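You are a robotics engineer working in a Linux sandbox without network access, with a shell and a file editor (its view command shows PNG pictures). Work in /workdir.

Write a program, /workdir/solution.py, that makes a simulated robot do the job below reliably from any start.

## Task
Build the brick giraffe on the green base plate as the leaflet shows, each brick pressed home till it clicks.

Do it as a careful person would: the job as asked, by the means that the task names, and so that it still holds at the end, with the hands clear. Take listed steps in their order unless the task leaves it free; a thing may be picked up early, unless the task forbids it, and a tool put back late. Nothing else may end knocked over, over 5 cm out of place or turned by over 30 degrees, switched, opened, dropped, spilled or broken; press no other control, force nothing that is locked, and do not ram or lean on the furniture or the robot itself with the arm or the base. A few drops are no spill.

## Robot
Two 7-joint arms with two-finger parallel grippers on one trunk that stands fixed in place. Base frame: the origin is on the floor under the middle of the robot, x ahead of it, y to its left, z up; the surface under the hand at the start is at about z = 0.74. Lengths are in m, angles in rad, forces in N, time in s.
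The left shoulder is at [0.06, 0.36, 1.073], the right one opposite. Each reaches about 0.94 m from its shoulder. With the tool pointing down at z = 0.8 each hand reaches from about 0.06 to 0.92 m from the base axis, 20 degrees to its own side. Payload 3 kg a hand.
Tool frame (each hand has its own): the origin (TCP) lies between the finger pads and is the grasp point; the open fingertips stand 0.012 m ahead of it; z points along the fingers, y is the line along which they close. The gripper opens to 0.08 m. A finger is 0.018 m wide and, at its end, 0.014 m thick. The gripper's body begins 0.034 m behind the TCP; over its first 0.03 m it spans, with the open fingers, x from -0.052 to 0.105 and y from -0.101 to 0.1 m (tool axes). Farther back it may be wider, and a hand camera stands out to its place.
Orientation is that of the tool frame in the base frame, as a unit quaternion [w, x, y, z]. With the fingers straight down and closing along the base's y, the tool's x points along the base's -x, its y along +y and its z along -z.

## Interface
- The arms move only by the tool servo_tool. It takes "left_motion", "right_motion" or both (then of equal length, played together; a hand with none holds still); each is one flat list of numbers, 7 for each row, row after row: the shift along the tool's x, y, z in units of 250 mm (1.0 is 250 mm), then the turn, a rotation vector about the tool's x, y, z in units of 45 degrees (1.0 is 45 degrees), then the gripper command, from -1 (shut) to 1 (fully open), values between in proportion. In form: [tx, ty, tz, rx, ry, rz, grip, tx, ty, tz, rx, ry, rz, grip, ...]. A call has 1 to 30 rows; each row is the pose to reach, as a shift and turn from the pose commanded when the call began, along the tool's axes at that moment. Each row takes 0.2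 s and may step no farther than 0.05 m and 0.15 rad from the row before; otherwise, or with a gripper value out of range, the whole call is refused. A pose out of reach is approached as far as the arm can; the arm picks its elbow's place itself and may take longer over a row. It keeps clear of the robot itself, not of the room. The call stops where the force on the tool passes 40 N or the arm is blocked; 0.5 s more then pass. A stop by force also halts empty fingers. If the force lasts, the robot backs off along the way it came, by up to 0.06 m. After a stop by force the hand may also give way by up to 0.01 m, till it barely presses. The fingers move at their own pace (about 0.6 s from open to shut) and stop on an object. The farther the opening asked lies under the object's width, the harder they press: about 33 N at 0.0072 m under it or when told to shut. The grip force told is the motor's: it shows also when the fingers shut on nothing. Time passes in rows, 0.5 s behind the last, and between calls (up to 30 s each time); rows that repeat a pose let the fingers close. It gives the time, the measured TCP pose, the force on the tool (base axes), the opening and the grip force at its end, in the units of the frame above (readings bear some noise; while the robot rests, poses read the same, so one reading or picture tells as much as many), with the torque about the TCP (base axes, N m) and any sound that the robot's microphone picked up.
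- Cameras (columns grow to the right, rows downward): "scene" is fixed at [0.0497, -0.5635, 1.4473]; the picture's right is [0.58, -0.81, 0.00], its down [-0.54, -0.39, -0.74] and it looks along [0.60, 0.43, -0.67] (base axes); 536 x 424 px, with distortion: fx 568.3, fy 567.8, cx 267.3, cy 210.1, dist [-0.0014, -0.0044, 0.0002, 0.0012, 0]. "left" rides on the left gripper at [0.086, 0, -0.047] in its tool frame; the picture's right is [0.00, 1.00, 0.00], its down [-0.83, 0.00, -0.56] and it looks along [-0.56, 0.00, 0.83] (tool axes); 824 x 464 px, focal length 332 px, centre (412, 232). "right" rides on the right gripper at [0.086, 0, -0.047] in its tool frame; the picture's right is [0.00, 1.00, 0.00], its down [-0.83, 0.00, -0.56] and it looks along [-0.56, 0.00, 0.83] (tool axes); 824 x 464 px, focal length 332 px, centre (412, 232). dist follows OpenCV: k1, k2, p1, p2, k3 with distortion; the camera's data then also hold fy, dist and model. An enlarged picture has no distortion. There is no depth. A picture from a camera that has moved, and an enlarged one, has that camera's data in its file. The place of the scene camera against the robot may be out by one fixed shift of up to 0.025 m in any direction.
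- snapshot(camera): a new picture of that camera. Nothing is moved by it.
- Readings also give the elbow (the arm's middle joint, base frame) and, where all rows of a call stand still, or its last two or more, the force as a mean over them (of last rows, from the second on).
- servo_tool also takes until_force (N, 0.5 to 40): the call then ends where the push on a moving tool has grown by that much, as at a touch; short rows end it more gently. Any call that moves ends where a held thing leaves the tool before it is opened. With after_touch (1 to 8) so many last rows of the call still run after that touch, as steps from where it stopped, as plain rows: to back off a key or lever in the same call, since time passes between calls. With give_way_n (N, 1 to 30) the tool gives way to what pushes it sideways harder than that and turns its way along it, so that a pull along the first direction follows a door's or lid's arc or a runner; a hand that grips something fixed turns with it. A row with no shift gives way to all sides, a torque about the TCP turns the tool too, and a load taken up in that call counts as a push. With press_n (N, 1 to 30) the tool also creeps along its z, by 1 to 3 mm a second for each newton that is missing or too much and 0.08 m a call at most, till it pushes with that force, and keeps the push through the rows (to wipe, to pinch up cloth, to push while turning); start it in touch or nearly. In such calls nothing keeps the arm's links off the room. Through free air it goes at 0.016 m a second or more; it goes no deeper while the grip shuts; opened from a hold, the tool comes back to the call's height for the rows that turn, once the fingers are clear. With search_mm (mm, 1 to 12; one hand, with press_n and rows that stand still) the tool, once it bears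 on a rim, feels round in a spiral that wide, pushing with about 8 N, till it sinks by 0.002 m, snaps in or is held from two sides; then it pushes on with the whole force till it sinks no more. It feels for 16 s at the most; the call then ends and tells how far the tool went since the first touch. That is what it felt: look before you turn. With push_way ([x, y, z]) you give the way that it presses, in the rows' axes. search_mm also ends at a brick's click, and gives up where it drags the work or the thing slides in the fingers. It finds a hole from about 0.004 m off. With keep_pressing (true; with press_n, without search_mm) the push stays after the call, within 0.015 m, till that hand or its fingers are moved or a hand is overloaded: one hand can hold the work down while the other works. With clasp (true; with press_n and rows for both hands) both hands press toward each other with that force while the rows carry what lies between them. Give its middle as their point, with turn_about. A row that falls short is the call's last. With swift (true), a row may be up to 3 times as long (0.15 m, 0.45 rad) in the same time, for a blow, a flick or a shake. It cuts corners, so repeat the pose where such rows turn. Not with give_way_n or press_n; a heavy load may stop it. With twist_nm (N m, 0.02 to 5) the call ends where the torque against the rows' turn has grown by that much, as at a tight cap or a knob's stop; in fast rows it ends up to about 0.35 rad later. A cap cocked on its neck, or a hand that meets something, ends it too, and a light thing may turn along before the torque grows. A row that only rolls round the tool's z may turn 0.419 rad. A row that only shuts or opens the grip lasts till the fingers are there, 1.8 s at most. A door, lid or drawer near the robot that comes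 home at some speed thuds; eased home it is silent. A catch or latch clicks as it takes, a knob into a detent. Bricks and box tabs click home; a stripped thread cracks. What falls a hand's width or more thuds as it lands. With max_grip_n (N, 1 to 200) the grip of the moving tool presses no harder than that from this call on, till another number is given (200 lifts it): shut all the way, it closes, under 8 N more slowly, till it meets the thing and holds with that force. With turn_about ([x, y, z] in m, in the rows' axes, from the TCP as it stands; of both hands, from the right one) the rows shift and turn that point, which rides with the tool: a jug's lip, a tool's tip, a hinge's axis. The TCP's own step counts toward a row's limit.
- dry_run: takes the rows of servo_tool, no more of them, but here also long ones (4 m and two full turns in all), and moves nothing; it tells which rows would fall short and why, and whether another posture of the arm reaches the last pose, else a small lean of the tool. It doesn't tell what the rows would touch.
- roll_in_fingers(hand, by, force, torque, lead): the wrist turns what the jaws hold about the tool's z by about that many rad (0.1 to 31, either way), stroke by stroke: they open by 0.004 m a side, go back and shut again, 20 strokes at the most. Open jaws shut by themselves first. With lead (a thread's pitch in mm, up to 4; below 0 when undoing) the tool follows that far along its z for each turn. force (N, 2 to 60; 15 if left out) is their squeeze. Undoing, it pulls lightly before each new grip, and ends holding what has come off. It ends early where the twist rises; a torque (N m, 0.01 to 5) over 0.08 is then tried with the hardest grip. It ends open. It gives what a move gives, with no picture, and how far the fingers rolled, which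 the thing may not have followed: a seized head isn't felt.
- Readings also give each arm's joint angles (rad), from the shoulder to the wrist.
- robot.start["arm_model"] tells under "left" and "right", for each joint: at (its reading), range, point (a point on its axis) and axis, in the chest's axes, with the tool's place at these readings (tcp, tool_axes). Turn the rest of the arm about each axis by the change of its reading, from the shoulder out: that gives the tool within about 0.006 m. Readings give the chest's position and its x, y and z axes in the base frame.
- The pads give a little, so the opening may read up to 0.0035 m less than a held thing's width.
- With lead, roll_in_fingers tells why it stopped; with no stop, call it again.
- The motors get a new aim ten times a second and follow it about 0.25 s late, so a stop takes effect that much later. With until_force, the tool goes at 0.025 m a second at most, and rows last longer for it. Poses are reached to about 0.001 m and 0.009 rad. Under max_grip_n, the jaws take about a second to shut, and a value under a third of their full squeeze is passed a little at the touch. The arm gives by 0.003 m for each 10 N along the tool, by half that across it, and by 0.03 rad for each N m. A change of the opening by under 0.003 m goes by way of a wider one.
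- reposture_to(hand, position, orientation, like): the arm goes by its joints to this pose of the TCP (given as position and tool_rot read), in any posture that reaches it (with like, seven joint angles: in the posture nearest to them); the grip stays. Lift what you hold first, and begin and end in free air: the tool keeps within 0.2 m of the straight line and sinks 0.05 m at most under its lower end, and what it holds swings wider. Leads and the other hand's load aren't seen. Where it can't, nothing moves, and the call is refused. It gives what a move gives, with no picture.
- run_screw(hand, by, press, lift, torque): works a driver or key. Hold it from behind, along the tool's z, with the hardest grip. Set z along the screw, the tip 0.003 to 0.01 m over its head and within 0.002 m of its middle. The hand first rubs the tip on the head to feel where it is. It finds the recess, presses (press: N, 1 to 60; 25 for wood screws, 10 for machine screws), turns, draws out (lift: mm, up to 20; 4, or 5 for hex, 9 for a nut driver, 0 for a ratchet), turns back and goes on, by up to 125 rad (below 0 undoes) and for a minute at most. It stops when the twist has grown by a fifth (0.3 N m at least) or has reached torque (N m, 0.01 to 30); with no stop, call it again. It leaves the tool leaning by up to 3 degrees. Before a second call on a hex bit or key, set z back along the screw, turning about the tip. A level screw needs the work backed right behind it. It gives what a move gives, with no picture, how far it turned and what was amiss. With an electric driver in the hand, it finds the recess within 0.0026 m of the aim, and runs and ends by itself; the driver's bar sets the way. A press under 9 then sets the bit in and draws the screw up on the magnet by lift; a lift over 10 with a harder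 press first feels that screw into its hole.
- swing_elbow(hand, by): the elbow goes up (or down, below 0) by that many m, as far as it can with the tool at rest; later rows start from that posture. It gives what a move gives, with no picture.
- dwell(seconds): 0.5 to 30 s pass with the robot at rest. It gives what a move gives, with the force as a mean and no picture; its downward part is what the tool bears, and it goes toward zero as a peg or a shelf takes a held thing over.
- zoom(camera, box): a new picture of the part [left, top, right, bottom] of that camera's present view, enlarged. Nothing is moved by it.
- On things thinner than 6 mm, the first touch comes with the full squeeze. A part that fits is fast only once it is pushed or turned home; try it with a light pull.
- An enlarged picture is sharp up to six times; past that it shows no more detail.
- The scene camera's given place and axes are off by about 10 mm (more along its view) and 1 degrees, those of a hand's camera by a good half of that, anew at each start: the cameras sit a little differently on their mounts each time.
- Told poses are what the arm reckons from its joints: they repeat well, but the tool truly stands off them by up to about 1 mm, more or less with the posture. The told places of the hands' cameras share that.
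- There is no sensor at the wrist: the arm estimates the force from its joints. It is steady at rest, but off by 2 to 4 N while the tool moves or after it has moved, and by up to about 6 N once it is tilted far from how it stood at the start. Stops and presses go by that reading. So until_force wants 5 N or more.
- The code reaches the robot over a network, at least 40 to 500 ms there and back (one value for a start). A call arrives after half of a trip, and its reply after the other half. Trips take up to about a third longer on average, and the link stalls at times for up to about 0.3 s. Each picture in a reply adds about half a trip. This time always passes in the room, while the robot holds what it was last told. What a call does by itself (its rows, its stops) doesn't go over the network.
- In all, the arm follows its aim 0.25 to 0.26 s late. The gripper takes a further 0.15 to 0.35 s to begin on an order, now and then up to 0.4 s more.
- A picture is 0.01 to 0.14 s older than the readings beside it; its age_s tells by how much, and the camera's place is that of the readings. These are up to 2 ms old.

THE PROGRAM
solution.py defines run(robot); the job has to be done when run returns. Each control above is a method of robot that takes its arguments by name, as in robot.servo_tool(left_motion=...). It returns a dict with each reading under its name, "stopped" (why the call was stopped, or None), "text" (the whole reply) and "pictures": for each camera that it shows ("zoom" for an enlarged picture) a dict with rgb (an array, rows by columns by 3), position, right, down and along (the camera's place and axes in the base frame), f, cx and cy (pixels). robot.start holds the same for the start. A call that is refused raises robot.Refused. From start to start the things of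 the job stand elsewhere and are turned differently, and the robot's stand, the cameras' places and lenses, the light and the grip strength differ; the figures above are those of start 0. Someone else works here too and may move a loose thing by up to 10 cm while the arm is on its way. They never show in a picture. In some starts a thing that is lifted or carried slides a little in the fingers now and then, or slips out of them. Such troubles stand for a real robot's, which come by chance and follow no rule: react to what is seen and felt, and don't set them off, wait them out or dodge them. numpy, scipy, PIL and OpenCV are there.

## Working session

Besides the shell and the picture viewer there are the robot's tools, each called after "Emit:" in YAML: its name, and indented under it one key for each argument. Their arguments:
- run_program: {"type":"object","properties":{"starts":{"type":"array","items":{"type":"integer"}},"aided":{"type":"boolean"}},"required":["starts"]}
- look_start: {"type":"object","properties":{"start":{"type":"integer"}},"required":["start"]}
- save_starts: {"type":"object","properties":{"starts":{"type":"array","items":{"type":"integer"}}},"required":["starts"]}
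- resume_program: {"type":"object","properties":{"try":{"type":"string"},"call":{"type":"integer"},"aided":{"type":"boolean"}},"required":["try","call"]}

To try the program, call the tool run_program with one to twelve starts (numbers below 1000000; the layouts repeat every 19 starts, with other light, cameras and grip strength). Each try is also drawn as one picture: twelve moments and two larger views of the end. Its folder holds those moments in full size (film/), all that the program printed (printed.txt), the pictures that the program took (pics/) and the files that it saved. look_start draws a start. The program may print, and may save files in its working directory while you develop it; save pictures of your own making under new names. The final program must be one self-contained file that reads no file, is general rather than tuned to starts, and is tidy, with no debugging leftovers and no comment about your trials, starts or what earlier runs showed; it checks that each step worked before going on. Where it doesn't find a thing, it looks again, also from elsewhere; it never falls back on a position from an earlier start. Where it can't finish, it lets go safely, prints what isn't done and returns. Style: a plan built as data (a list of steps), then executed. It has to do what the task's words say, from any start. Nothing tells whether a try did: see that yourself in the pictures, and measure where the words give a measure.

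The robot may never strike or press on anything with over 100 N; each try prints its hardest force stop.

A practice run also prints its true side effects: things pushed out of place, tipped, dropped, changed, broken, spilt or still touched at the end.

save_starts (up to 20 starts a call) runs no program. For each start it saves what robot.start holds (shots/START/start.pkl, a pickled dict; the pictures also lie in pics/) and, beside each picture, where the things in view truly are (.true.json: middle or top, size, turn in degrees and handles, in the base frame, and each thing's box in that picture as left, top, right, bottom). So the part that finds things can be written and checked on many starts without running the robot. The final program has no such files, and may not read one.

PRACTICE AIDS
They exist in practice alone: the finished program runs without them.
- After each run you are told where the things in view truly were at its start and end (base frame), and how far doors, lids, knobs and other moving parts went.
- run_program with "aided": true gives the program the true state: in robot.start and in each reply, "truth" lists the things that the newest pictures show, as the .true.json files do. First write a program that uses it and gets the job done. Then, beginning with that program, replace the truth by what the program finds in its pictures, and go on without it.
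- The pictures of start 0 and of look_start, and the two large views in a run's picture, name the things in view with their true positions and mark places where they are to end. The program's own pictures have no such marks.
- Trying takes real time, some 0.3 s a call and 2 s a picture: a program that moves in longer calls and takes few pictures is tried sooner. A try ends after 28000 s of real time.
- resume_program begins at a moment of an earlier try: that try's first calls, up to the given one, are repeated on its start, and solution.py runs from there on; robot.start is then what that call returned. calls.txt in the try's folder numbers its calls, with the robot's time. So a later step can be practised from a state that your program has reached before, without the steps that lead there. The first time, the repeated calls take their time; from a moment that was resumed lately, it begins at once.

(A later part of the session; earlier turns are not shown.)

```bash
cd /workdir && ls -la dev dev/src && cat dev/src/a_shapes.py
```

```text
dev:
total 20084
drwxr-xr-x 3 agent agent     4096 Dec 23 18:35 .
drwxr-xr-x 7 agent agent     4096 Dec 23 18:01 ..
-rw-r--r-- 1 agent agent 17316973 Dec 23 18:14 cal.pkl
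-rw-r--r-- 1 agent agent   910437 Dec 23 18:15 calzoom.png
-rw-r--r-- 1 agent agent     5169 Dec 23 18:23 exp2.py
-rw-r--r-- 1 agent agent     2091 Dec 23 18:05 explib.py
-rw-r--r-- 1 agent agent     3587 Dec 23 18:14 geo0.py
-rw-r--r-- 1 agent agent   965938 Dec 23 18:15 hoverz.png
-rw-r--r-- 1 agent agent      868 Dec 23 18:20 lib.py
-rw-r--r-- 1 agent agent   183316 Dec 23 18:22 m1.png
-rw-r--r-- 1 agent agent  1106761 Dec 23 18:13 m2.png
-rw-r--r-- 1 agent agent      599 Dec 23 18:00 mont.py
-rw-r--r-- 1 agent agent     1961 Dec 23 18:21 o2.txt
drwxr-xr-x 2 agent agent     4096 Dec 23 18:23 src
-rw-r--r-- 1 agent agent     1846 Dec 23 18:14 t1.py
-rw-r--r-- 1 agent agent     2691 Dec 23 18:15 t2.py
-rw-r--r-- 1 agent agent     2064 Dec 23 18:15 t3.py
-rw-r--r-- 1 agent agent     1423 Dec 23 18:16 t4.py
-rw-r--r-- 1 agent agent     1088 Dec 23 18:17 t5.py
-rw-r--r-- 1 agent agent     1593 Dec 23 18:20 t6.py
-rw-r--r-- 1 agent agent     2265 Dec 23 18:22 t7.py
-rw-r--r-- 1 agent agent      700 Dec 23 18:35 t8.py

dev/src:
total 48
drwxr-xr-x 2 agent agent  4096 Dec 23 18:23 .
drwxr-xr-x 3 agent agent  4096 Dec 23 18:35 ..
-rw-r--r-- 1 agent agent  8587 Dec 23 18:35 a_shapes.py
-rw-r--r-- 1 agent agent 11523 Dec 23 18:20 b_vision.py
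-rw-r--r-- 1 agent agent  7403 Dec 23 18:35 c_find.py
-rw-r--r-- 1 agent agent  5497 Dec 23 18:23 d_hand.py
"""Builds the leaflet's brick giraffe on the green base plate.

The hand cameras are calibrated on the plate's studs, every brick is found by fitting its edges to
the pictures, and the plan (a list of steps) is carried out brick by brick: look, grip, measure the
brick in the hand against the model built so far, press it home, and check that it sits.
"""
import functools
from collections import Counter, namedtuple

import cv2
import numpy as np
from scipy.optimize import least_squares
from scipy.spatial import ConvexHull
from scipy.spatial.transform import Rotation

# ---------------------------------------------------------------------------------- the bricks

PITCH = 0.016
LAYER = 0.0192
PLATE_THICKNESS = 0.0066
PLAY = 0.00025
STUD_HEIGHT = 0.0042
STUD_RADIUS = 0.00463
BORE_RADIUS = 0.00286
SLOPE_LIP = 0.0067
HORN_RADIUS = 0.0077

# Studs along x, studs along y, and the form. A slope has its studs at -x and falls toward +x.
KINDS = {
    "2x2": (2, 2, "block"),
    "2x3": (3, 2, "block"),
    "2x6": (6, 2, "block"),
    "2x2 slope": (2, 2, "slope"),
    "2x3 slope": (3, 2, "slope"),
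    "horn": (1, 1, "round"),
    "plate": (10, 6, "block"),
}

# ------------------------------------------------------------------------------------ the plan

# The leaflet's step, the brick, and its middle in the columns, rows and layers of the view from
# above (column 0 at the tail, row 0 at the bottom), with its turn in degrees. The fingers close
# along the brick's y axis.
Step = namedtuple("Step", "number colour kind column row layer turn")
PLAN = [
    Step(2, "black", "2x2", 1.5, 2.5, 0, 0),
    Step(2, "black", "2x2", 5.5, 2.5, 0, 0),
    Step(2, "light green", "2x2", 8.5, 0.5, 0, 0),
    Step(3, "yellow", "2x2", 1.5, 2.5, 1, 0),
    Step(3, "yellow", "2x2", 5.5, 2.5, 1, 0),
    Step(4, "yellow", "2x2", 1.5, 2.5, 2, 0),
    Step(4, "yellow", "2x2", 5.5, 2.5, 2, 0),
    Step(5, "yellow", "2x6", 3.5, 2.5, 3, 0),
    Step(6, "yellow", "2x2", 5.5, 2.5, 4, 0),
    Step(6, "brown", "2x2", 3.5, 2.5, 4, 0),
    Step(6, "yellow", "2x2 slope", 1.5, 2.5, 4, 180),
    Step(7, "brown", "2x2", 5.5, 2.5, 5, 0),
    Step(7, "yellow", "2x2 slope", 3.5, 2.5, 5, 180),
    Step(8, "yellow", "2x2", 5.5, 2.5, 6, 0),
    Step(8, "brown", "2x2", 5.5, 2.5, 7, 0),
    Step(9, "yellow", "2x2", 5.5, 2.5, 8, 0),
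    Step(9, "yellow", "2x3", 6, 2.5, 9, 0),
    Step(10, "yellow", "2x3 slope", 6, 2.5, 10, 0),
    Step(11, "black", "horn", 5, 2, 11, 90),
    Step(11, "black", "horn", 5, 3, 11, 90),
]

# --------------------------------------------------------------------- poses (4 x 4 matrices)


def frame(rotation=None, position=(0, 0, 0)):
    T = np.eye(4)
    if rotation is not None:
        T[:3, :3] = rotation
    T[:3, 3] = position
    return T


def shift(x=0.0, y=0.0, z=0.0):
    return frame(None, (x, y, z))


def turn(x=0.0, y=0.0, z=0.0):
    return frame(Rotation.from_rotvec((x, y, z)).as_matrix())


def upright(x, y, z, yaw):
    return shift(x, y, z) @ turn(z=yaw)


def inverse(T):
    return frame(T[:3, :3].T, -T[:3, :3].T @ T[:3, 3])


def apply(T, points):
    return np.asarray(points) @ T[:3, :3].T + T[:3, 3]


def rotvec(T):
    return Rotation.from_matrix(T[:3, :3]).as_rotvec()


def heading(T):
    """The turn about the vertical, read from the y axis so that a pitch does not matter."""
    return np.arctan2(-T[0, 1], T[1, 1])


def wrap(angle):
    return (angle + np.pi) % (2 * np.pi) - np.pi


def gap(A, B):
    """The level distance between two poses."""
    return np.linalg.norm(A[:2, 3] - B[:2, 3])


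def seat(step):
    """The pose of a step's brick (the middle of its foot) in the plate's frame."""
    return upright((step.column - 4.5) * PITCH, (step.row - 2.5) * PITCH,
                   PLATE_THICKNESS + step.layer * LAYER, np.radians(step.turn))


# -------------------------------------------------------------------------------------- shapes

# Edge samples (points, tangents, the length each stands for), convex solids as sets of planes,
# the feet of round bodies, whose outline depends on the view, and the corners of the hull.
Shape = namedtuple("Shape", "points tangents lengths solids rounds corners")


def solid(corners):
    planes = np.unique(np.round(ConvexHull(corners).equations, 6), axis=0)
    return np.resize(planes, (14, 4))


def box_corners(xs, ys, zs):
    return np.array([(x, y, z) for x in xs for y in ys for z in zs], float)


def circle(x, y, z, radius, count):
    angles = np.arange(count) * 2 * np.pi / count
    out = np.column_stack([np.cos(angles), np.sin(angles), np.zeros(count)])
    return (np.array([x, y, z]) + radius * out, np.cross([0, 0, 1], out),
            np.full(count, 2 * np.pi * radius / count))


def segment(a, b):
    a, b = np.array(a, float), np.array(b, float)
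    length = np.linalg.norm(b - a)
    count = max(2, round(length / 0.0025))
    along = (np.arange(count)[:, None] + 0.5) / count
    return a + along * (b - a), np.tile((b - a) / length, (count, 1)), np.full(count, length / count)


def post(x, y, radius, low, high):
    return np.vstack([circle(x, y, z, radius, 12)[0] for z in (low, high)])


def half_size(kind):
    columns, rows, form = KINDS[kind]
    if form == "round":
        return np.array([HORN_RADIUS, HORN_RADIUS])
    return np.array([columns, rows]) * PITCH / 2 - PLAY


@functools.cache
def shape_of(kind):
    columns, rows, form = KINDS[kind]
    a, b = half_size(kind)
    top = PLATE_THICKNESS if kind == "plate" else LAYER
    if form == "round":
        edges = [circle(0, 0, z, a, 24) for z in (0, top)]
        bodies = [post(0, 0, a, 0, top)]
    else:
        side = [(-a, 0), (a, 0), (a, top), (-a, top)]
        if form == "slope":
            side[2:3] = [(a, SLOPE_LIP), (PITCH - a, top)]
        edges = [segment((x, -b, z), (x, b, z)) for x, z in side]
        edges += [segment((p[0], y, p[1]), (q[0], y, q[1]))
                  for p, q in zip(side, side[1:] + side[:1]) for y in (-b, b)]
        bodies = [np.array([(x, y, z) for x, z in side for y in (-b, b)])]
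    for column in range(1 if form == "slope" else columns):
        for row in range(rows):
            x, y = (column - (columns - 1) / 2) * PITCH, (row - (rows - 1) / 2) * PITCH
            edges += [circle(x, y, top, STUD_RADIUS, 12), circle(x, y, top + STUD_HEIGHT, STUD_RADIUS, 12),
                      circle(x, y, top + STUD_HEIGHT, BORE_RADIUS, 10)]
            bodies.append(post(x, y, STUD_RADIUS, top, top + STUD_HEIGHT))
    corners = np.vstack(bodies)
    return Shape(*(np.concatenate(part) for part in zip(*edges)), np.array([solid(c) for c in bodies]),
                 np.zeros((1 if form == "round" else 0, 3)), corners[ConvexHull(corners).vertices])


def placed(shape, T):
    return Shape(apply(T, shape.points), shape.tangents @ T[:3, :3].T, shape.lengths,
                 shape.solids @ inverse(T), apply(T, shape.rounds), apply(T, shape.corners))


def joined(shapes):
    return Shape(*(np.concatenate(part) for part in zip(*shapes)))


@functools.cache
def model_after(count):
    """The plate with the first count bricks of the plan on it."""
    return joined([shape_of("plate")] + [placed(shape_of(s.kind), seat(s)) for s in PLAN[:count]])


def part_near(shape, point, radius):
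    """The shape with only those of its edges that lie near the point."""
    near = np.linalg.norm(shape.points - point, axis=1) < radius
    return shape._replace(points=shape.points[near], tangents=shape.tangents[near],
                          lengths=shape.lengths[near])


def finger_corners(opening):
    """The tip and the shank of both fingers, in the tool's frame."""
    inner, parts = opening / 2, []
    for side in (-1, 1):
        parts.append(box_corners((-0.0098, 0.0098), side * (inner + np.array([0, 0.0148])), (-0.008, 0.0125)))
        parts.append(np.vstack([
            box_corners((-0.0105, 0.0105), side * (inner + np.array([0, 0.018])), (-0.006,)),
            box_corners((-0.012, 0.012), side * (inner + np.array([0, 0.036])), (-0.04,))]))
    return parts


def unblocked(points, eye, solids):
    """Which of the points no solid hides from the eye."""
    planes = solids.reshape(-1, 4).astype(np.float32)
    height = points.astype(np.float32) @ planes[:, :3].T + (planes[:, 3] + np.float32(1.5e-4))
    rate = (eye - points).astype(np.float32) @ planes[:, :3].T
    rate[rate == 0] = 1e-9
    crossing = (-height / rate).reshape(len(points), *solids.shape[:2])
    entering = rate.reshape(crossing.shape) < 0
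    return ~(np.where(entering, crossing, 0).max(2) < np.where(entering, 1, crossing).min(2)).any(1)
```

```bash
cd /workdir && cat dev/src/b_vision.py
```

```text
# ------------------------------------------------------------------------------------ pictures

Outline = namedtuple("Outline", "points pixels normals lengths")
Fit = namedtuple("Fit", "pose support seen")


class Picture:
    """A hand camera's picture with the camera's pose and what of the hand stands in its way."""

    def __init__(self, data, tool, mount, opening):
        self.rgb = np.asarray(data["rgb"], np.float32)
        self.focal, self.centre = data["f"], np.array([data["cx"], data["cy"]])
        self.size = np.array(self.rgb.shape[1::-1])
        self.tool, self.camera = tool, tool @ mount
        self.fingers = [apply(tool, c) for c in finger_corners(opening)]
        self.blockers = np.array([solid(c) for c in self.fingers])
        self.smooth = cv2.GaussianBlur(self.rgb, (0, 0), 0.7)
        self.directions = {}

    @property
    def eye(self):
        return self.camera[:3, 3]

    def project(self, points):
        local = apply(inverse(self.camera), points)
        return local[..., :2] / np.maximum(local[..., 2:], 0.005) * self.focal + self.centre

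    def on_level(self, pixels, z):
        """Where the pixels' rays meet the level z."""
        flat = (np.asarray(pixels, float) - self.centre) / self.focal
        rays = np.concatenate([flat, np.ones_like(flat[..., :1])], -1) @ self.camera[:3, :3].T
        return self.eye + rays * (z - self.eye[2]) / np.minimum(rays[..., 2:], -0.05)

    def scale(self, point):
        """Pixels to the metre at the point."""
        return self.focal / max((point - self.eye) @ self.camera[:3, 2], 0.02)

    def holds(self, pixels, margin=3):
        return ((pixels >= margin) & (pixels < self.size - margin)).all(-1)

    def silhouette(self, corners):
        mask = np.zeros(self.size[::-1], np.uint8)
        hull = cv2.convexHull(np.round(self.project(corners) * 8).astype(np.int32))
        return cv2.fillConvexPoly(mask, hull, 1, shift=3) > 0

    def free(self):
        """The pixels that the fingers leave free."""
        return ~grown(np.any([self.silhouette(c) for c in self.fingers], 0), round(self.focal / 40))

    def edge_directions(self, shrink):
        """For each pixel the doubled angle of its edge, as a vector no longer than 1."""
        if shrink not in self.directions:
            image = cv2.resize(self.smooth, None, fx=1 / shrink, fy=1 / shrink, interpolation=cv2.INTER_AREA)
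            gx, gy = (cv2.Sobel(image, -1, dx, 1 - dx) / 8 for dx in (1, 0))
            xx, yy, xy = (gx * gx).sum(2), (gy * gy).sum(2), (gx * gy).sum(2)
            floor = 4 * np.percentile(xx + yy, 40) + 4
            self.directions[shrink] = np.dstack([xx - yy, 2 * xy]) / (xx + yy + floor)[..., None]
        return self.directions[shrink]

    def outline(self, shape, T, blockers=()):
        """The edges of the shape at pose T that this picture should show."""
        eye = apply(inverse(T), self.eye)
        edges = [shape[:3]]
        for foot in shape.rounds:
            across = np.cross(eye - foot, [0, 0, 1])
            across *= HORN_RADIUS / np.linalg.norm(across)
            edges += [segment(foot + s * across, foot + s * across + [0, 0, LAYER]) for s in (-1, 1)]
        points, tangents, lengths = (np.concatenate(part) for part in zip(*edges))
        keep = self.holds(self.project(apply(T, points)))
        solids = np.concatenate([shape.solids] + [b @ T for b in (self.blockers, *blockers)])
        keep[keep] = unblocked(points[keep], eye, solids)
        world = apply(T, points[keep])
        pixels = self.project(world)
        along = self.project(world + 1e-4 * tangents[keep] @ T[:3, :3].T) - pixels
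        span = np.linalg.norm(along, axis=1) + 1e-9
        seen = lengths[keep] * np.minimum(span / 1e-4 / self.scale(T[:3, 3] + shape.points.mean(0) @ T[:3, :3].T), 1)
        return Outline(world, pixels, along[:, ::-1] * [1, -1] / span[:, None], seen)

    def nearest_edges(self, outline, reach):
        """How far along its normal each sample finds an edge, in pixels, and that edge's contrast."""
        steps = np.arange(-np.ceil(reach) - 1, np.ceil(reach) + 1.25, 0.5)
        profile = 0
        for aside in (-1.2, 0, 1.2):
            start = outline.pixels + aside * outline.normals[:, ::-1] * [1, -1]
            grid = (start[:, None] + steps[:, None] * outline.normals[:, None]).astype(np.float32)
            profile = profile + cv2.remap(self.smooth, grid, None, cv2.INTER_CUBIC, None, cv2.BORDER_REPLICATE) / 3
        slope, steps = np.linalg.norm(profile[:, 2:] - profile[:, :-2], axis=2), steps[2:-2]
        before, here, after = slope[:, :-2], slope[:, 1:-1], slope[:, 2:]
        merit = np.where((here > before) & (here >= after), here * np.exp(-1.4 * (steps / reach) ** 2), 0)
        best = np.arange(len(merit)), merit.argmax(1)
        bend = np.minimum(before[best] - 2 * here[best] + after[best], -1e-6)
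        offset = steps[best[1]] + np.clip(0.25 * (before[best] - after[best]) / bend, -0.25, 0.25)
        return offset, np.where(merit[best] > 0, here[best], 0)

    def support(self, outline):
        """How well the picture bears the outline out: about 0 by chance, toward 1 at best."""
        if len(outline.pixels) < 10:
            return 0.0
        shrink = self.shrink_for(outline.points.mean(0), 4000)
        grid = ((outline.pixels[:, None] + 0.5) / shrink - 0.5).astype(np.float32)
        found = cv2.remap(self.edge_directions(shrink), grid, None, cv2.INTER_LINEAR)[:, 0]
        return float(np.average((found * doubled(outline.normals)).sum(1), weights=outline.lengths + 1e-9))

    def shrink_for(self, point, scale):
        return max(1, round(self.scale(point) / scale))


def grown(mask, radius):
    disc = cv2.getStructuringElement(cv2.MORPH_ELLIPSE, (2 * radius + 1, 2 * radius + 1))
    return cv2.dilate(mask.astype(np.uint8), disc) > 0


def doubled(normals):
    return np.column_stack([normals[:, 0] ** 2 - normals[:, 1] ** 2, 2 * normals[:, 0] * normals[:, 1]])


# ---------------------------------------------------------------- fitting shapes to pictures

# How far a fit may plausibly stray from its first guess: turns about x, y, z, shifts along them.
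STANDING = np.array([1e-5, 1e-5, 0.2, 0.02, 0.02, 0.003])
ANYHOW = np.array([0.1, 0.1, 0.1, 0.01, 0.01, 0.01])


def match(picture, shape, T, radius, blockers=()):
    """Slides the outline over the picture; gives its best merit and the level shift that it takes."""
    outline = picture.outline(shape, T, blockers)
    if len(outline.pixels) < 10:
        return -np.inf, T
    middle = outline.points.mean(0)
    shrink = picture.shrink_for(middle, 1500)
    reach = int(np.ceil(radius * picture.scale(middle) / shrink))
    key = shrink, reach
    if key not in picture.directions:
        soft = cv2.GaussianBlur(picture.edge_directions(shrink), (0, 0), 0.6)
        picture.directions[key] = np.pad(soft, ((reach, reach + 2), (reach, reach + 2), (0, 0)))
    side = 2 * reach + 1
    windows = np.lib.stride_tricks.sliding_window_view(picture.directions[key], (side, side), (0, 1))
    u, v = np.round((outline.pixels + 0.5) / shrink - 0.5).astype(int).T
    weights = (doubled(outline.normals) * outline.lengths[:, None]).astype(np.float32)
    merit = sum(np.tensordot(weights[k:k + 200], windows[v[k:k + 200], u[k:k + 200]], 2)
                for k in range(0, len(u), 200))
    row, column = np.unravel_index(merit.argmax(), merit.shape)
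    pixel = picture.project(middle) + shrink * (np.array([column, row]) - reach)
    return merit.max() - 0.2 * outline.lengths.sum(), shift(*picture.on_level(pixel, middle[2]) - middle) @ T


def refine(picture, shape, start, freedom, blockers=(), reaches=(1.5, 1.2, 0.8, 0.5, 0.4, 0.4), prior=None):
    """Moves the shape till its edges lie on the picture's; reaches are in mm."""
    T, prior = start, start if prior is None else prior
    for reach in reaches:
        outline = picture.outline(shape, T, blockers)
        if len(outline.pixels) < 10:
            return Fit(T, 0.0, 0.0)
        pixels = max(reach * 1e-3 * picture.scale(outline.points.mean(0)), 1.3)
        offset, contrast = picture.nearest_edges(outline, pixels)
        local = apply(inverse(picture.camera), outline.points)
        pull = np.column_stack([outline.normals, -(outline.normals * local[:, :2]).sum(1) / local[:, 2]])
        pull = pull * picture.focal / local[:, 2:] @ picture.camera[:3, :3].T
        jacobian = np.hstack([np.cross(outline.points - T[:3, 3], pull), pull])
        trust = contrast ** 2 / (contrast ** 2 + 8.0 ** 2) * np.minimum(outline.lengths / 0.0015, 1)
        strayed = np.concatenate([rotvec(T @ inverse(prior)), T[:3, 3] - prior[:3, 3]])
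        change, spread = np.zeros(6), max(0.3 * pixels, 0.35)
        for _ in range(5):
            weights = trust / (spread ** 2 + (offset - jacobian @ change) ** 2)
            change = np.linalg.solve(jacobian.T * weights @ jacobian + np.diag(freedom ** -2.0),
                                     jacobian.T * weights @ offset - strayed / freedom ** 2)
        T = frame((turn(*change[:3]) @ T)[:3, :3], T[:3, 3] + change[3:])
    outline = picture.outline(shape, T, blockers)
    return Fit(T, picture.support(outline), outline.lengths.sum())


def merit_of(fit):
    return (fit.support - 0.3) * fit.seen


def locate(picture, shape, guesses, radius, freedom=STANDING, blockers=(), tries=2):
    """The best fit of the shape within the radius round any of the guessed poses."""
    matches = sorted((match(picture, shape, T, radius, blockers) for T in guesses), key=lambda m: -m[0])
    fits = [refine(picture, shape, match(picture, shape, T, 0.003, blockers)[1], freedom, blockers)
            for _, T in matches[:tries]]
    return max(fits, key=merit_of)


def turned(T, angles):
    return [frame((turn(z=a) @ T)[:3, :3], T[:3, 3]) for a in angles]


# ------------------------------------------------------------------------------------- colours

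# The range of hue (degrees), saturation and brightness, with the tray's grey taken as white.
COLOURS = {
    "yellow": ((28, 52), (0.64, 1), (0.25, 9)),
    "light green": ((62, 100), (0.42, 1), (0.2, 9)),
    "green": ((115, 160), (0.3, 1), (0.08, 9)),
    "brown": ((5, 29), (0.26, 0.75), (0.08, 0.6)),
    "black": ((0, 360), (0, 0.25), (0, 0.34)),
    "grey": ((0, 360), (0, 0.14), (0.45, 9)),
    "wood": ((25, 55), (0.2, 0.6), (0.35, 9)),
}


def grey_of(picture):
    """The colour of the bright, least coloured part of the picture."""
    pixels = picture.smooth[picture.free][::7]
    pixels = pixels[pixels.max(1) > np.median(pixels.max(1))]
    saturation = 1 - pixels.min(1) / pixels.max(1)
    return np.median(pixels[saturation <= np.percentile(saturation, 20)], 0)


def colour_masks(picture, tint):
    balanced = picture.smooth / np.float32(tint)
    hsv = cv2.cvtColor(balanced / np.percentile(balanced[picture.free][::7].max(1), 70), cv2.COLOR_RGB2HSV)
    return {name: (cv2.inRange(hsv, *np.transpose(np.float32(ranges))) > 0) & picture.free
            for name, ranges in COLOURS.items()}


def blobs(mask):
    """The pixels of each patch of the mask, largest first."""
    count, labels, stats, _ = cv2.connectedComponentsWithStats(mask.astype(np.uint8))
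    return [np.argwhere(labels == k)[:, ::-1] for k in 1 + np.argsort(-stats[1:, 4]) if stats[k, 4] > 30]


def tidy(mask):
    mask = cv2.morphologyEx(mask.astype(np.uint8), cv2.MORPH_OPEN, np.ones((3, 3)))
    return cv2.morphologyEx(mask, cv2.MORPH_CLOSE, np.ones((5, 5))) > 0
```

```bash
cd /workdir && cat dev/src/c_find.py dev/src/d_hand.py
```

```text
# ------------------------------------------------------------------------------ finding things

WORKSPACE = np.array([[0.15, -0.8], [1.05, 0.8]])


class Brick:
    """A loose brick; its kind is None where a patch of its colour fits no brick that stands."""

    def __init__(self, colour, kind, pose, merit=0.0):
        self.colour, self.kind, self.pose, self.merit = colour, kind, pose, merit


def symmetry(kind):
    """The least turn that brings the brick into itself."""
    columns, rows, form = KINDS[kind]
    return 2 * np.pi if form == "slope" else np.pi / 2 if columns == rows else np.pi


def all_turns(kind):
    if kind == "horn":
        return [0.0]
    return np.arange(0, symmetry(kind), 0.0022 / np.linalg.norm(half_size(kind)))


def filled(picture, masks, colour, corners):
    """The share of a body's silhouette that has the colour."""
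    inside = picture.silhouette(corners) & picture.free
    return masks[colour][inside].mean() if inside.any() else 0.0


def identify(picture, masks, colour, pixels, floor):
    """The standing brick that best explains a patch of colour, or None."""
    patch = picture.on_level(pixels, floor + LAYER / 2)
    extent = max(cv2.minAreaRect(patch[:, :2].astype(np.float32))[1])
    guess, best = upright(*patch.mean(0)[:2], floor, 0), None
    for kind in {step.kind for step in PLAN if step.colour == colour}:
        length = 2 * half_size(kind)[0]
        if length > 1.3 * extent:
            continue
        shape = shape_of(kind)
        radius = np.clip((extent - length) / 2, 0.008, 0.04)
        fit = locate(picture, shape, turned(guess, all_turns(kind)), radius)
        corners = apply(fit.pose, shape.corners)
        share = filled(picture, masks, colour, corners)
        whole = picture.holds(picture.project(corners), 0).all()
        if kind == "horn" and picture.silhouette(corners).sum() < 0.4 * len(pixels):
            continue
        if whole and fit.support > 0.45 and share > 0.4 and (best is None or merit_of(fit) > best.merit):
            best = Brick(colour, kind, fit.pose, merit_of(fit))
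    return best


def find_bricks(picture, masks, floor):
    """All bricks, and other patches of their colours, that the picture shows from steeply above."""
    found = []
    for colour in {step.colour for step in PLAN}:
        left = tidy(masks[colour])
        waiting = blobs(left)
        while waiting:
            pixels = waiting.pop()
            middle = picture.on_level(pixels.mean(0), floor + LAYER / 2)
            offset = middle - picture.eye
            area = len(pixels) / picture.scale(middle) ** 2
            least = 0.00012 if colour == "black" else 0.0004
            if (not least < area < 0.009 or np.linalg.norm(offset[:2]) > -1.1 * offset[2]
                    or (middle[:2] < WORKSPACE[0]).any() or (middle[:2] > WORKSPACE[1]).any()):
                continue
            brick = identify(picture, masks, colour, pixels, floor)
            if brick is None:
                if picture.holds(pixels, 2).all():
                    found.append(Brick(colour, None, shift(*middle[:2], floor)))
                continue
            found.append(brick)
            rest = np.zeros_like(left)
            rest[pixels[:, 1], pixels[:, 0]] = True
            rest &= ~grown(picture.silhouette(apply(brick.pose, shape_of(brick.kind).corners)), 2)
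            if rest.sum() < 0.9 * len(pixels):
                waiting += blobs(tidy(rest))
    return found


def find_plate(picture, masks, floor, model):
    """The fit of the plate, with what is built on it, to the picture's green, or None."""
    fits = []
    for pixels in blobs(grown(tidy(masks["green"]), 2))[:3]:
        patch = picture.on_level(pixels, floor + PLATE_THICKNESS)[:, :2]
        middle, sides, angle = cv2.minAreaRect(patch.astype(np.float32))
        if 0.13 < max(sides) < 0.22 and 0.07 < min(sides) < 0.14:
            guess = upright(*middle, floor, np.radians(angle + 90 * (sides[0] < sides[1])))
            angles = [a + half for a in np.radians(np.arange(-4.5, 5, 1.5)) for half in (0, np.pi)]
            fits.append(locate(picture, model, turned(guess, angles), 0.012, STANDING * [500, 500, 1, 1, 1, 3]))
    fits = [fit for fit in fits if fit.support > 0.4]
    return max(fits, key=merit_of) if fits else None


def find_tray(pictures, masks, plate):
    """The pose of the middle of the tray's floor and its half sides, or None."""
    floor, border = plate[2, 3], []
    for picture, mask in zip(pictures, masks):
        patches = [(picture.on_level(p[::5], floor), p) for p in blobs(tidy(mask["grey"]))[:6]]
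        near = [(np.linalg.norm(points - plate[:3, 3], axis=1) < 0.14).sum() for points, _ in patches]
        if not near or max(near) < 100:
            continue
        pixels = patches[np.argmax(near)][1]
        inside = np.zeros_like(mask["grey"])
        inside[pixels[:, 1], pixels[:, 0]] = True
        edge = inside & grown(~inside, 1) & grown(tidy(mask["wood"]) & ~grown(mask["yellow"], 4), 4)
        points = picture.on_level(np.argwhere(edge)[:, ::-1], floor)
        border.append(points[np.linalg.norm(points - picture.eye, axis=1) < 0.65, :2])
    if sum(map(len, border)) < 300:
        return None
    border = np.vstack(border)

    def best_sides(yaw):
        local = border @ turn(z=yaw)[:2, :2]
        sides, votes = [], 0
        for values, middle in zip(local.T, plate[:2, 3] @ turn(z=yaw)[:2, :2]):
            for sign in (-1, 1):
                counts, bins = np.histogram(sign * (values - middle), np.arange(0.04, 0.8, 0.002))
                counts = np.convolve(counts, [1, 2, 1], "same")
                sides.append(middle + sign * (bins[counts.argmax()] + 0.001))
                votes += counts.max()
        return votes, yaw, np.reshape(sides, (2, 2))

    _, yaw, sides = max((best_sides(a) for a in np.radians(np.arange(-40, 40, 0.25))), key=lambda found: found[0])
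    return turn(z=yaw) @ shift(*sides.mean(1), floor), np.diff(sides)[:, 0] / 2


def find_leaflet(pictures, masks, tray, half):
    """The pose of the middle of the leaflet's foot behind the tray and its half width, or None."""
    xs, ys = half[0] + np.arange(0.012, 0.2, 0.002), np.arange(-half[1] - 0.2, half[1] + 0.2, 0.004)
    grid = apply(tray, box_corners(xs, ys, (0,))).reshape(len(xs), len(ys), 3)
    foot = []
    for picture, mask in zip(pictures, masks):
        pixels = picture.project(grid).astype(np.float32)
        paper = cv2.remap(tidy(mask["grey"]).astype(np.uint8), pixels, None, cv2.INTER_NEAREST) > 0
        foot += [grid[paper[:, k].argmax(), k, :2] for k in range(len(ys)) if paper[1:, k].any() and not paper[0, k]]
    if len(foot) < 40:
        return None
    foot, lines = np.array(foot), []
    for yaw in heading(tray) + np.radians(np.arange(-30, 30, 0.5)):
        depth, along = (foot @ turn(z=yaw)[:2, :2]).T
        counts, bins = np.histogram(depth, np.arange(depth.min(), depth.max() + 0.012, 0.004))
        middle = bins[np.convolve(counts, [1, 1, 1], "same").argmax()] + 0.002
        on_line = abs(depth - middle) < 0.006
        lines.append((on_line.sum(), yaw, np.median(depth[on_line]), np.percentile(along[on_line], [1, 99])))
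    _, yaw, depth, ends = max(lines, key=lambda line: line[0])
    if ends[1] - ends[0] < 0.25:
        return None
    return turn(z=yaw) @ shift(depth, ends.mean(), tray[2, 3]), (ends[1] - ends[0]) / 2 + 0.01


# ----------------------------------------------------------------------------------- the hands

DOWN = frame(np.diag([-1.0, 1.0, -1.0]))
WIDE_OPEN = 0.08


class Trouble(Exception):
    """A step went wrong in a way that a fresh look and another try may mend."""


class Hand:
    """One arm with its gripper and camera; poses are those of the tool in the base frame."""

    def __init__(self, robot, side, readings):
        self.robot, self.side, self.readings = robot, side, readings
        self.sign = 1 if side == "left" else -1
        self.shoulder = np.array(robot.start["arm_model"][side]["point"][0]) + readings["chest position"]
        told = robot.start["pictures"][side]
        axes = Rotation.from_matrix(np.column_stack([told["right"], told["down"], told["along"]]))
        self.mount = inverse(self.tool) @ frame(axes.as_matrix(), told["position"])
        self.size = np.array(told["rgb"].shape[1::-1])
        self.lens = {name: told[name] for name in ("f", "cx", "cy")}
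        self.asked_opening = WIDE_OPEN

    def read(self, name):
        return self.readings[f"{self.side}_{name}"]

    @property
    def tool(self):
        w, x, y, z = self.read("tool_rot")
        return frame(Rotation.from_quat([x, y, z, w]).as_matrix(), self.read("position"))

    @property
    def opening(self):
        return self.read("opening")

    def play(self, poses, **options):
        """Plays the poses as rows of one call."""
        back, rows = inverse(self.tool), []
        for T in poses:
            step = back @ T
            rows += [*step[:3, 3] / 0.25, *rotvec(step) / (np.pi / 4), 2 * self.asked_opening / WIDE_OPEN - 1]
        reply = self.robot.servo_tool(**{f"{self.side}_motion": [float(v) for v in rows]}, **options)
        self.readings.update(reply)
        return reply

    def twist_between(self, A, B):
        """The turn about the vertical from A to B that keeps the last joint in its range."""
        return self.wrist_angle(B) - self.wrist_angle(A) + self.bearing(B) - self.bearing(A)

    def bearing(self, T):
        return np.arctan2(*(T[:2, 3] - self.shoulder[:2])[::-1])

    def wrist_angle(self, T):
        """The tool's heading against the arm's, counted through the middle of the wrist's range."""
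        middle = -self.sign * np.pi / 4
        return middle + wrap(heading(T) - self.bearing(T) - middle)

    def path(self, start, goal, pace=0.04):
        """Evenly spaced poses from start (left out) to goal."""
        twist = self.twist_between(start, goal)
        lean = rotvec(inverse(turn(z=twist) @ start) @ goal)
        way = goal[:3, 3] - start[:3, 3]
        count = 1 + int(max(np.linalg.norm(way) / pace, (abs(twist) + np.linalg.norm(lean)) / 0.14))
        return [frame((turn(z=s * twist) @ start @ turn(*s * lean))[:3, :3], start[:3, 3] + s * way)
                for s in np.arange(1, count + 1) / count]

    def move(self, *goals, pace=0.04, **options):
        """Goes through the goals in straight lines and comes to rest at the last."""
        poses = [self.tool]
        for goal in goals:
            poses += self.path(poses[-1], goal, pace)
        poses = poses[1:] + poses[-1:]
        for k in range(0, len(poses), 30):
            reply = self.play(poses[k:k + 30], **options)
            if reply["stopped"]:
                break
        return reply

    def settle(self, goal, tolerance=0.00025):
        """Corrects the small errors that a move leaves."""
        for _ in range(3):
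            error = inverse(self.tool) @ goal
            if np.linalg.norm(error[:2, 3]) < tolerance and np.linalg.norm(rotvec(error)) < 0.006:
                break
            self.play([goal, goal])

    def set_opening(self, opening, **options):
        self.asked_opening = min(opening, WIDE_OPEN)
        return self.play([self.tool], **options)

    def look(self, points=None):
        """A new picture: of the whole view, or enlarged round the points."""
        if points is None:
            data = self.robot.snapshot(camera=self.side)["pictures"][self.side]
        else:
            local = apply(inverse(self.tool @ self.mount), points)
            pixels = local[:, :2] / np.maximum(local[:, 2:], 0.01) * self.lens["f"] + [self.lens["cx"], self.lens["cy"]]
            low, high = np.clip([pixels.min(0), pixels.max(0)], 0, self.size)
            size = np.floor(self.size * np.clip(((high - low) / self.size).max(), 0.2, 0.95))
            corner = np.round(np.clip((low + high - size) / 2, 0, self.size - size))
            box = [int(v) for v in (*corner, *(corner + size))]
            data = self.robot.zoom(camera=self.side, box=box)["pictures"]["zoom"]
        return Picture(data, self.tool, self.mount, self.opening)


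def solve_mount(mount, sightings):
    """The camera's mount and the plate's pose that best agree with (tool pose, plate in camera) pairs."""
    def unpack(x):
        return mount @ shift(*x[:3]) @ turn(*x[3:6]), upright(*x[6:])

    def errors(x):
        camera, plate = unpack(x)
        misfits = [inverse(plate) @ tool @ camera @ seen for tool, seen in sightings]
        return np.concatenate([np.r_[m[:3, 3] / 0.0003, rotvec(m) / 0.002] for m in misfits]
                              + [x[:3] / 0.006, x[3:6] / 0.01])

    first = sightings[0][0] @ mount @ sightings[0][1]
    result = least_squares(errors, np.r_[np.zeros(6), first[:3, 3], heading(first)], loss="soft_l1", x_scale=0.01)
    return *unpack(result.x), np.sqrt(np.mean(result.fun[:-6] ** 2))
```

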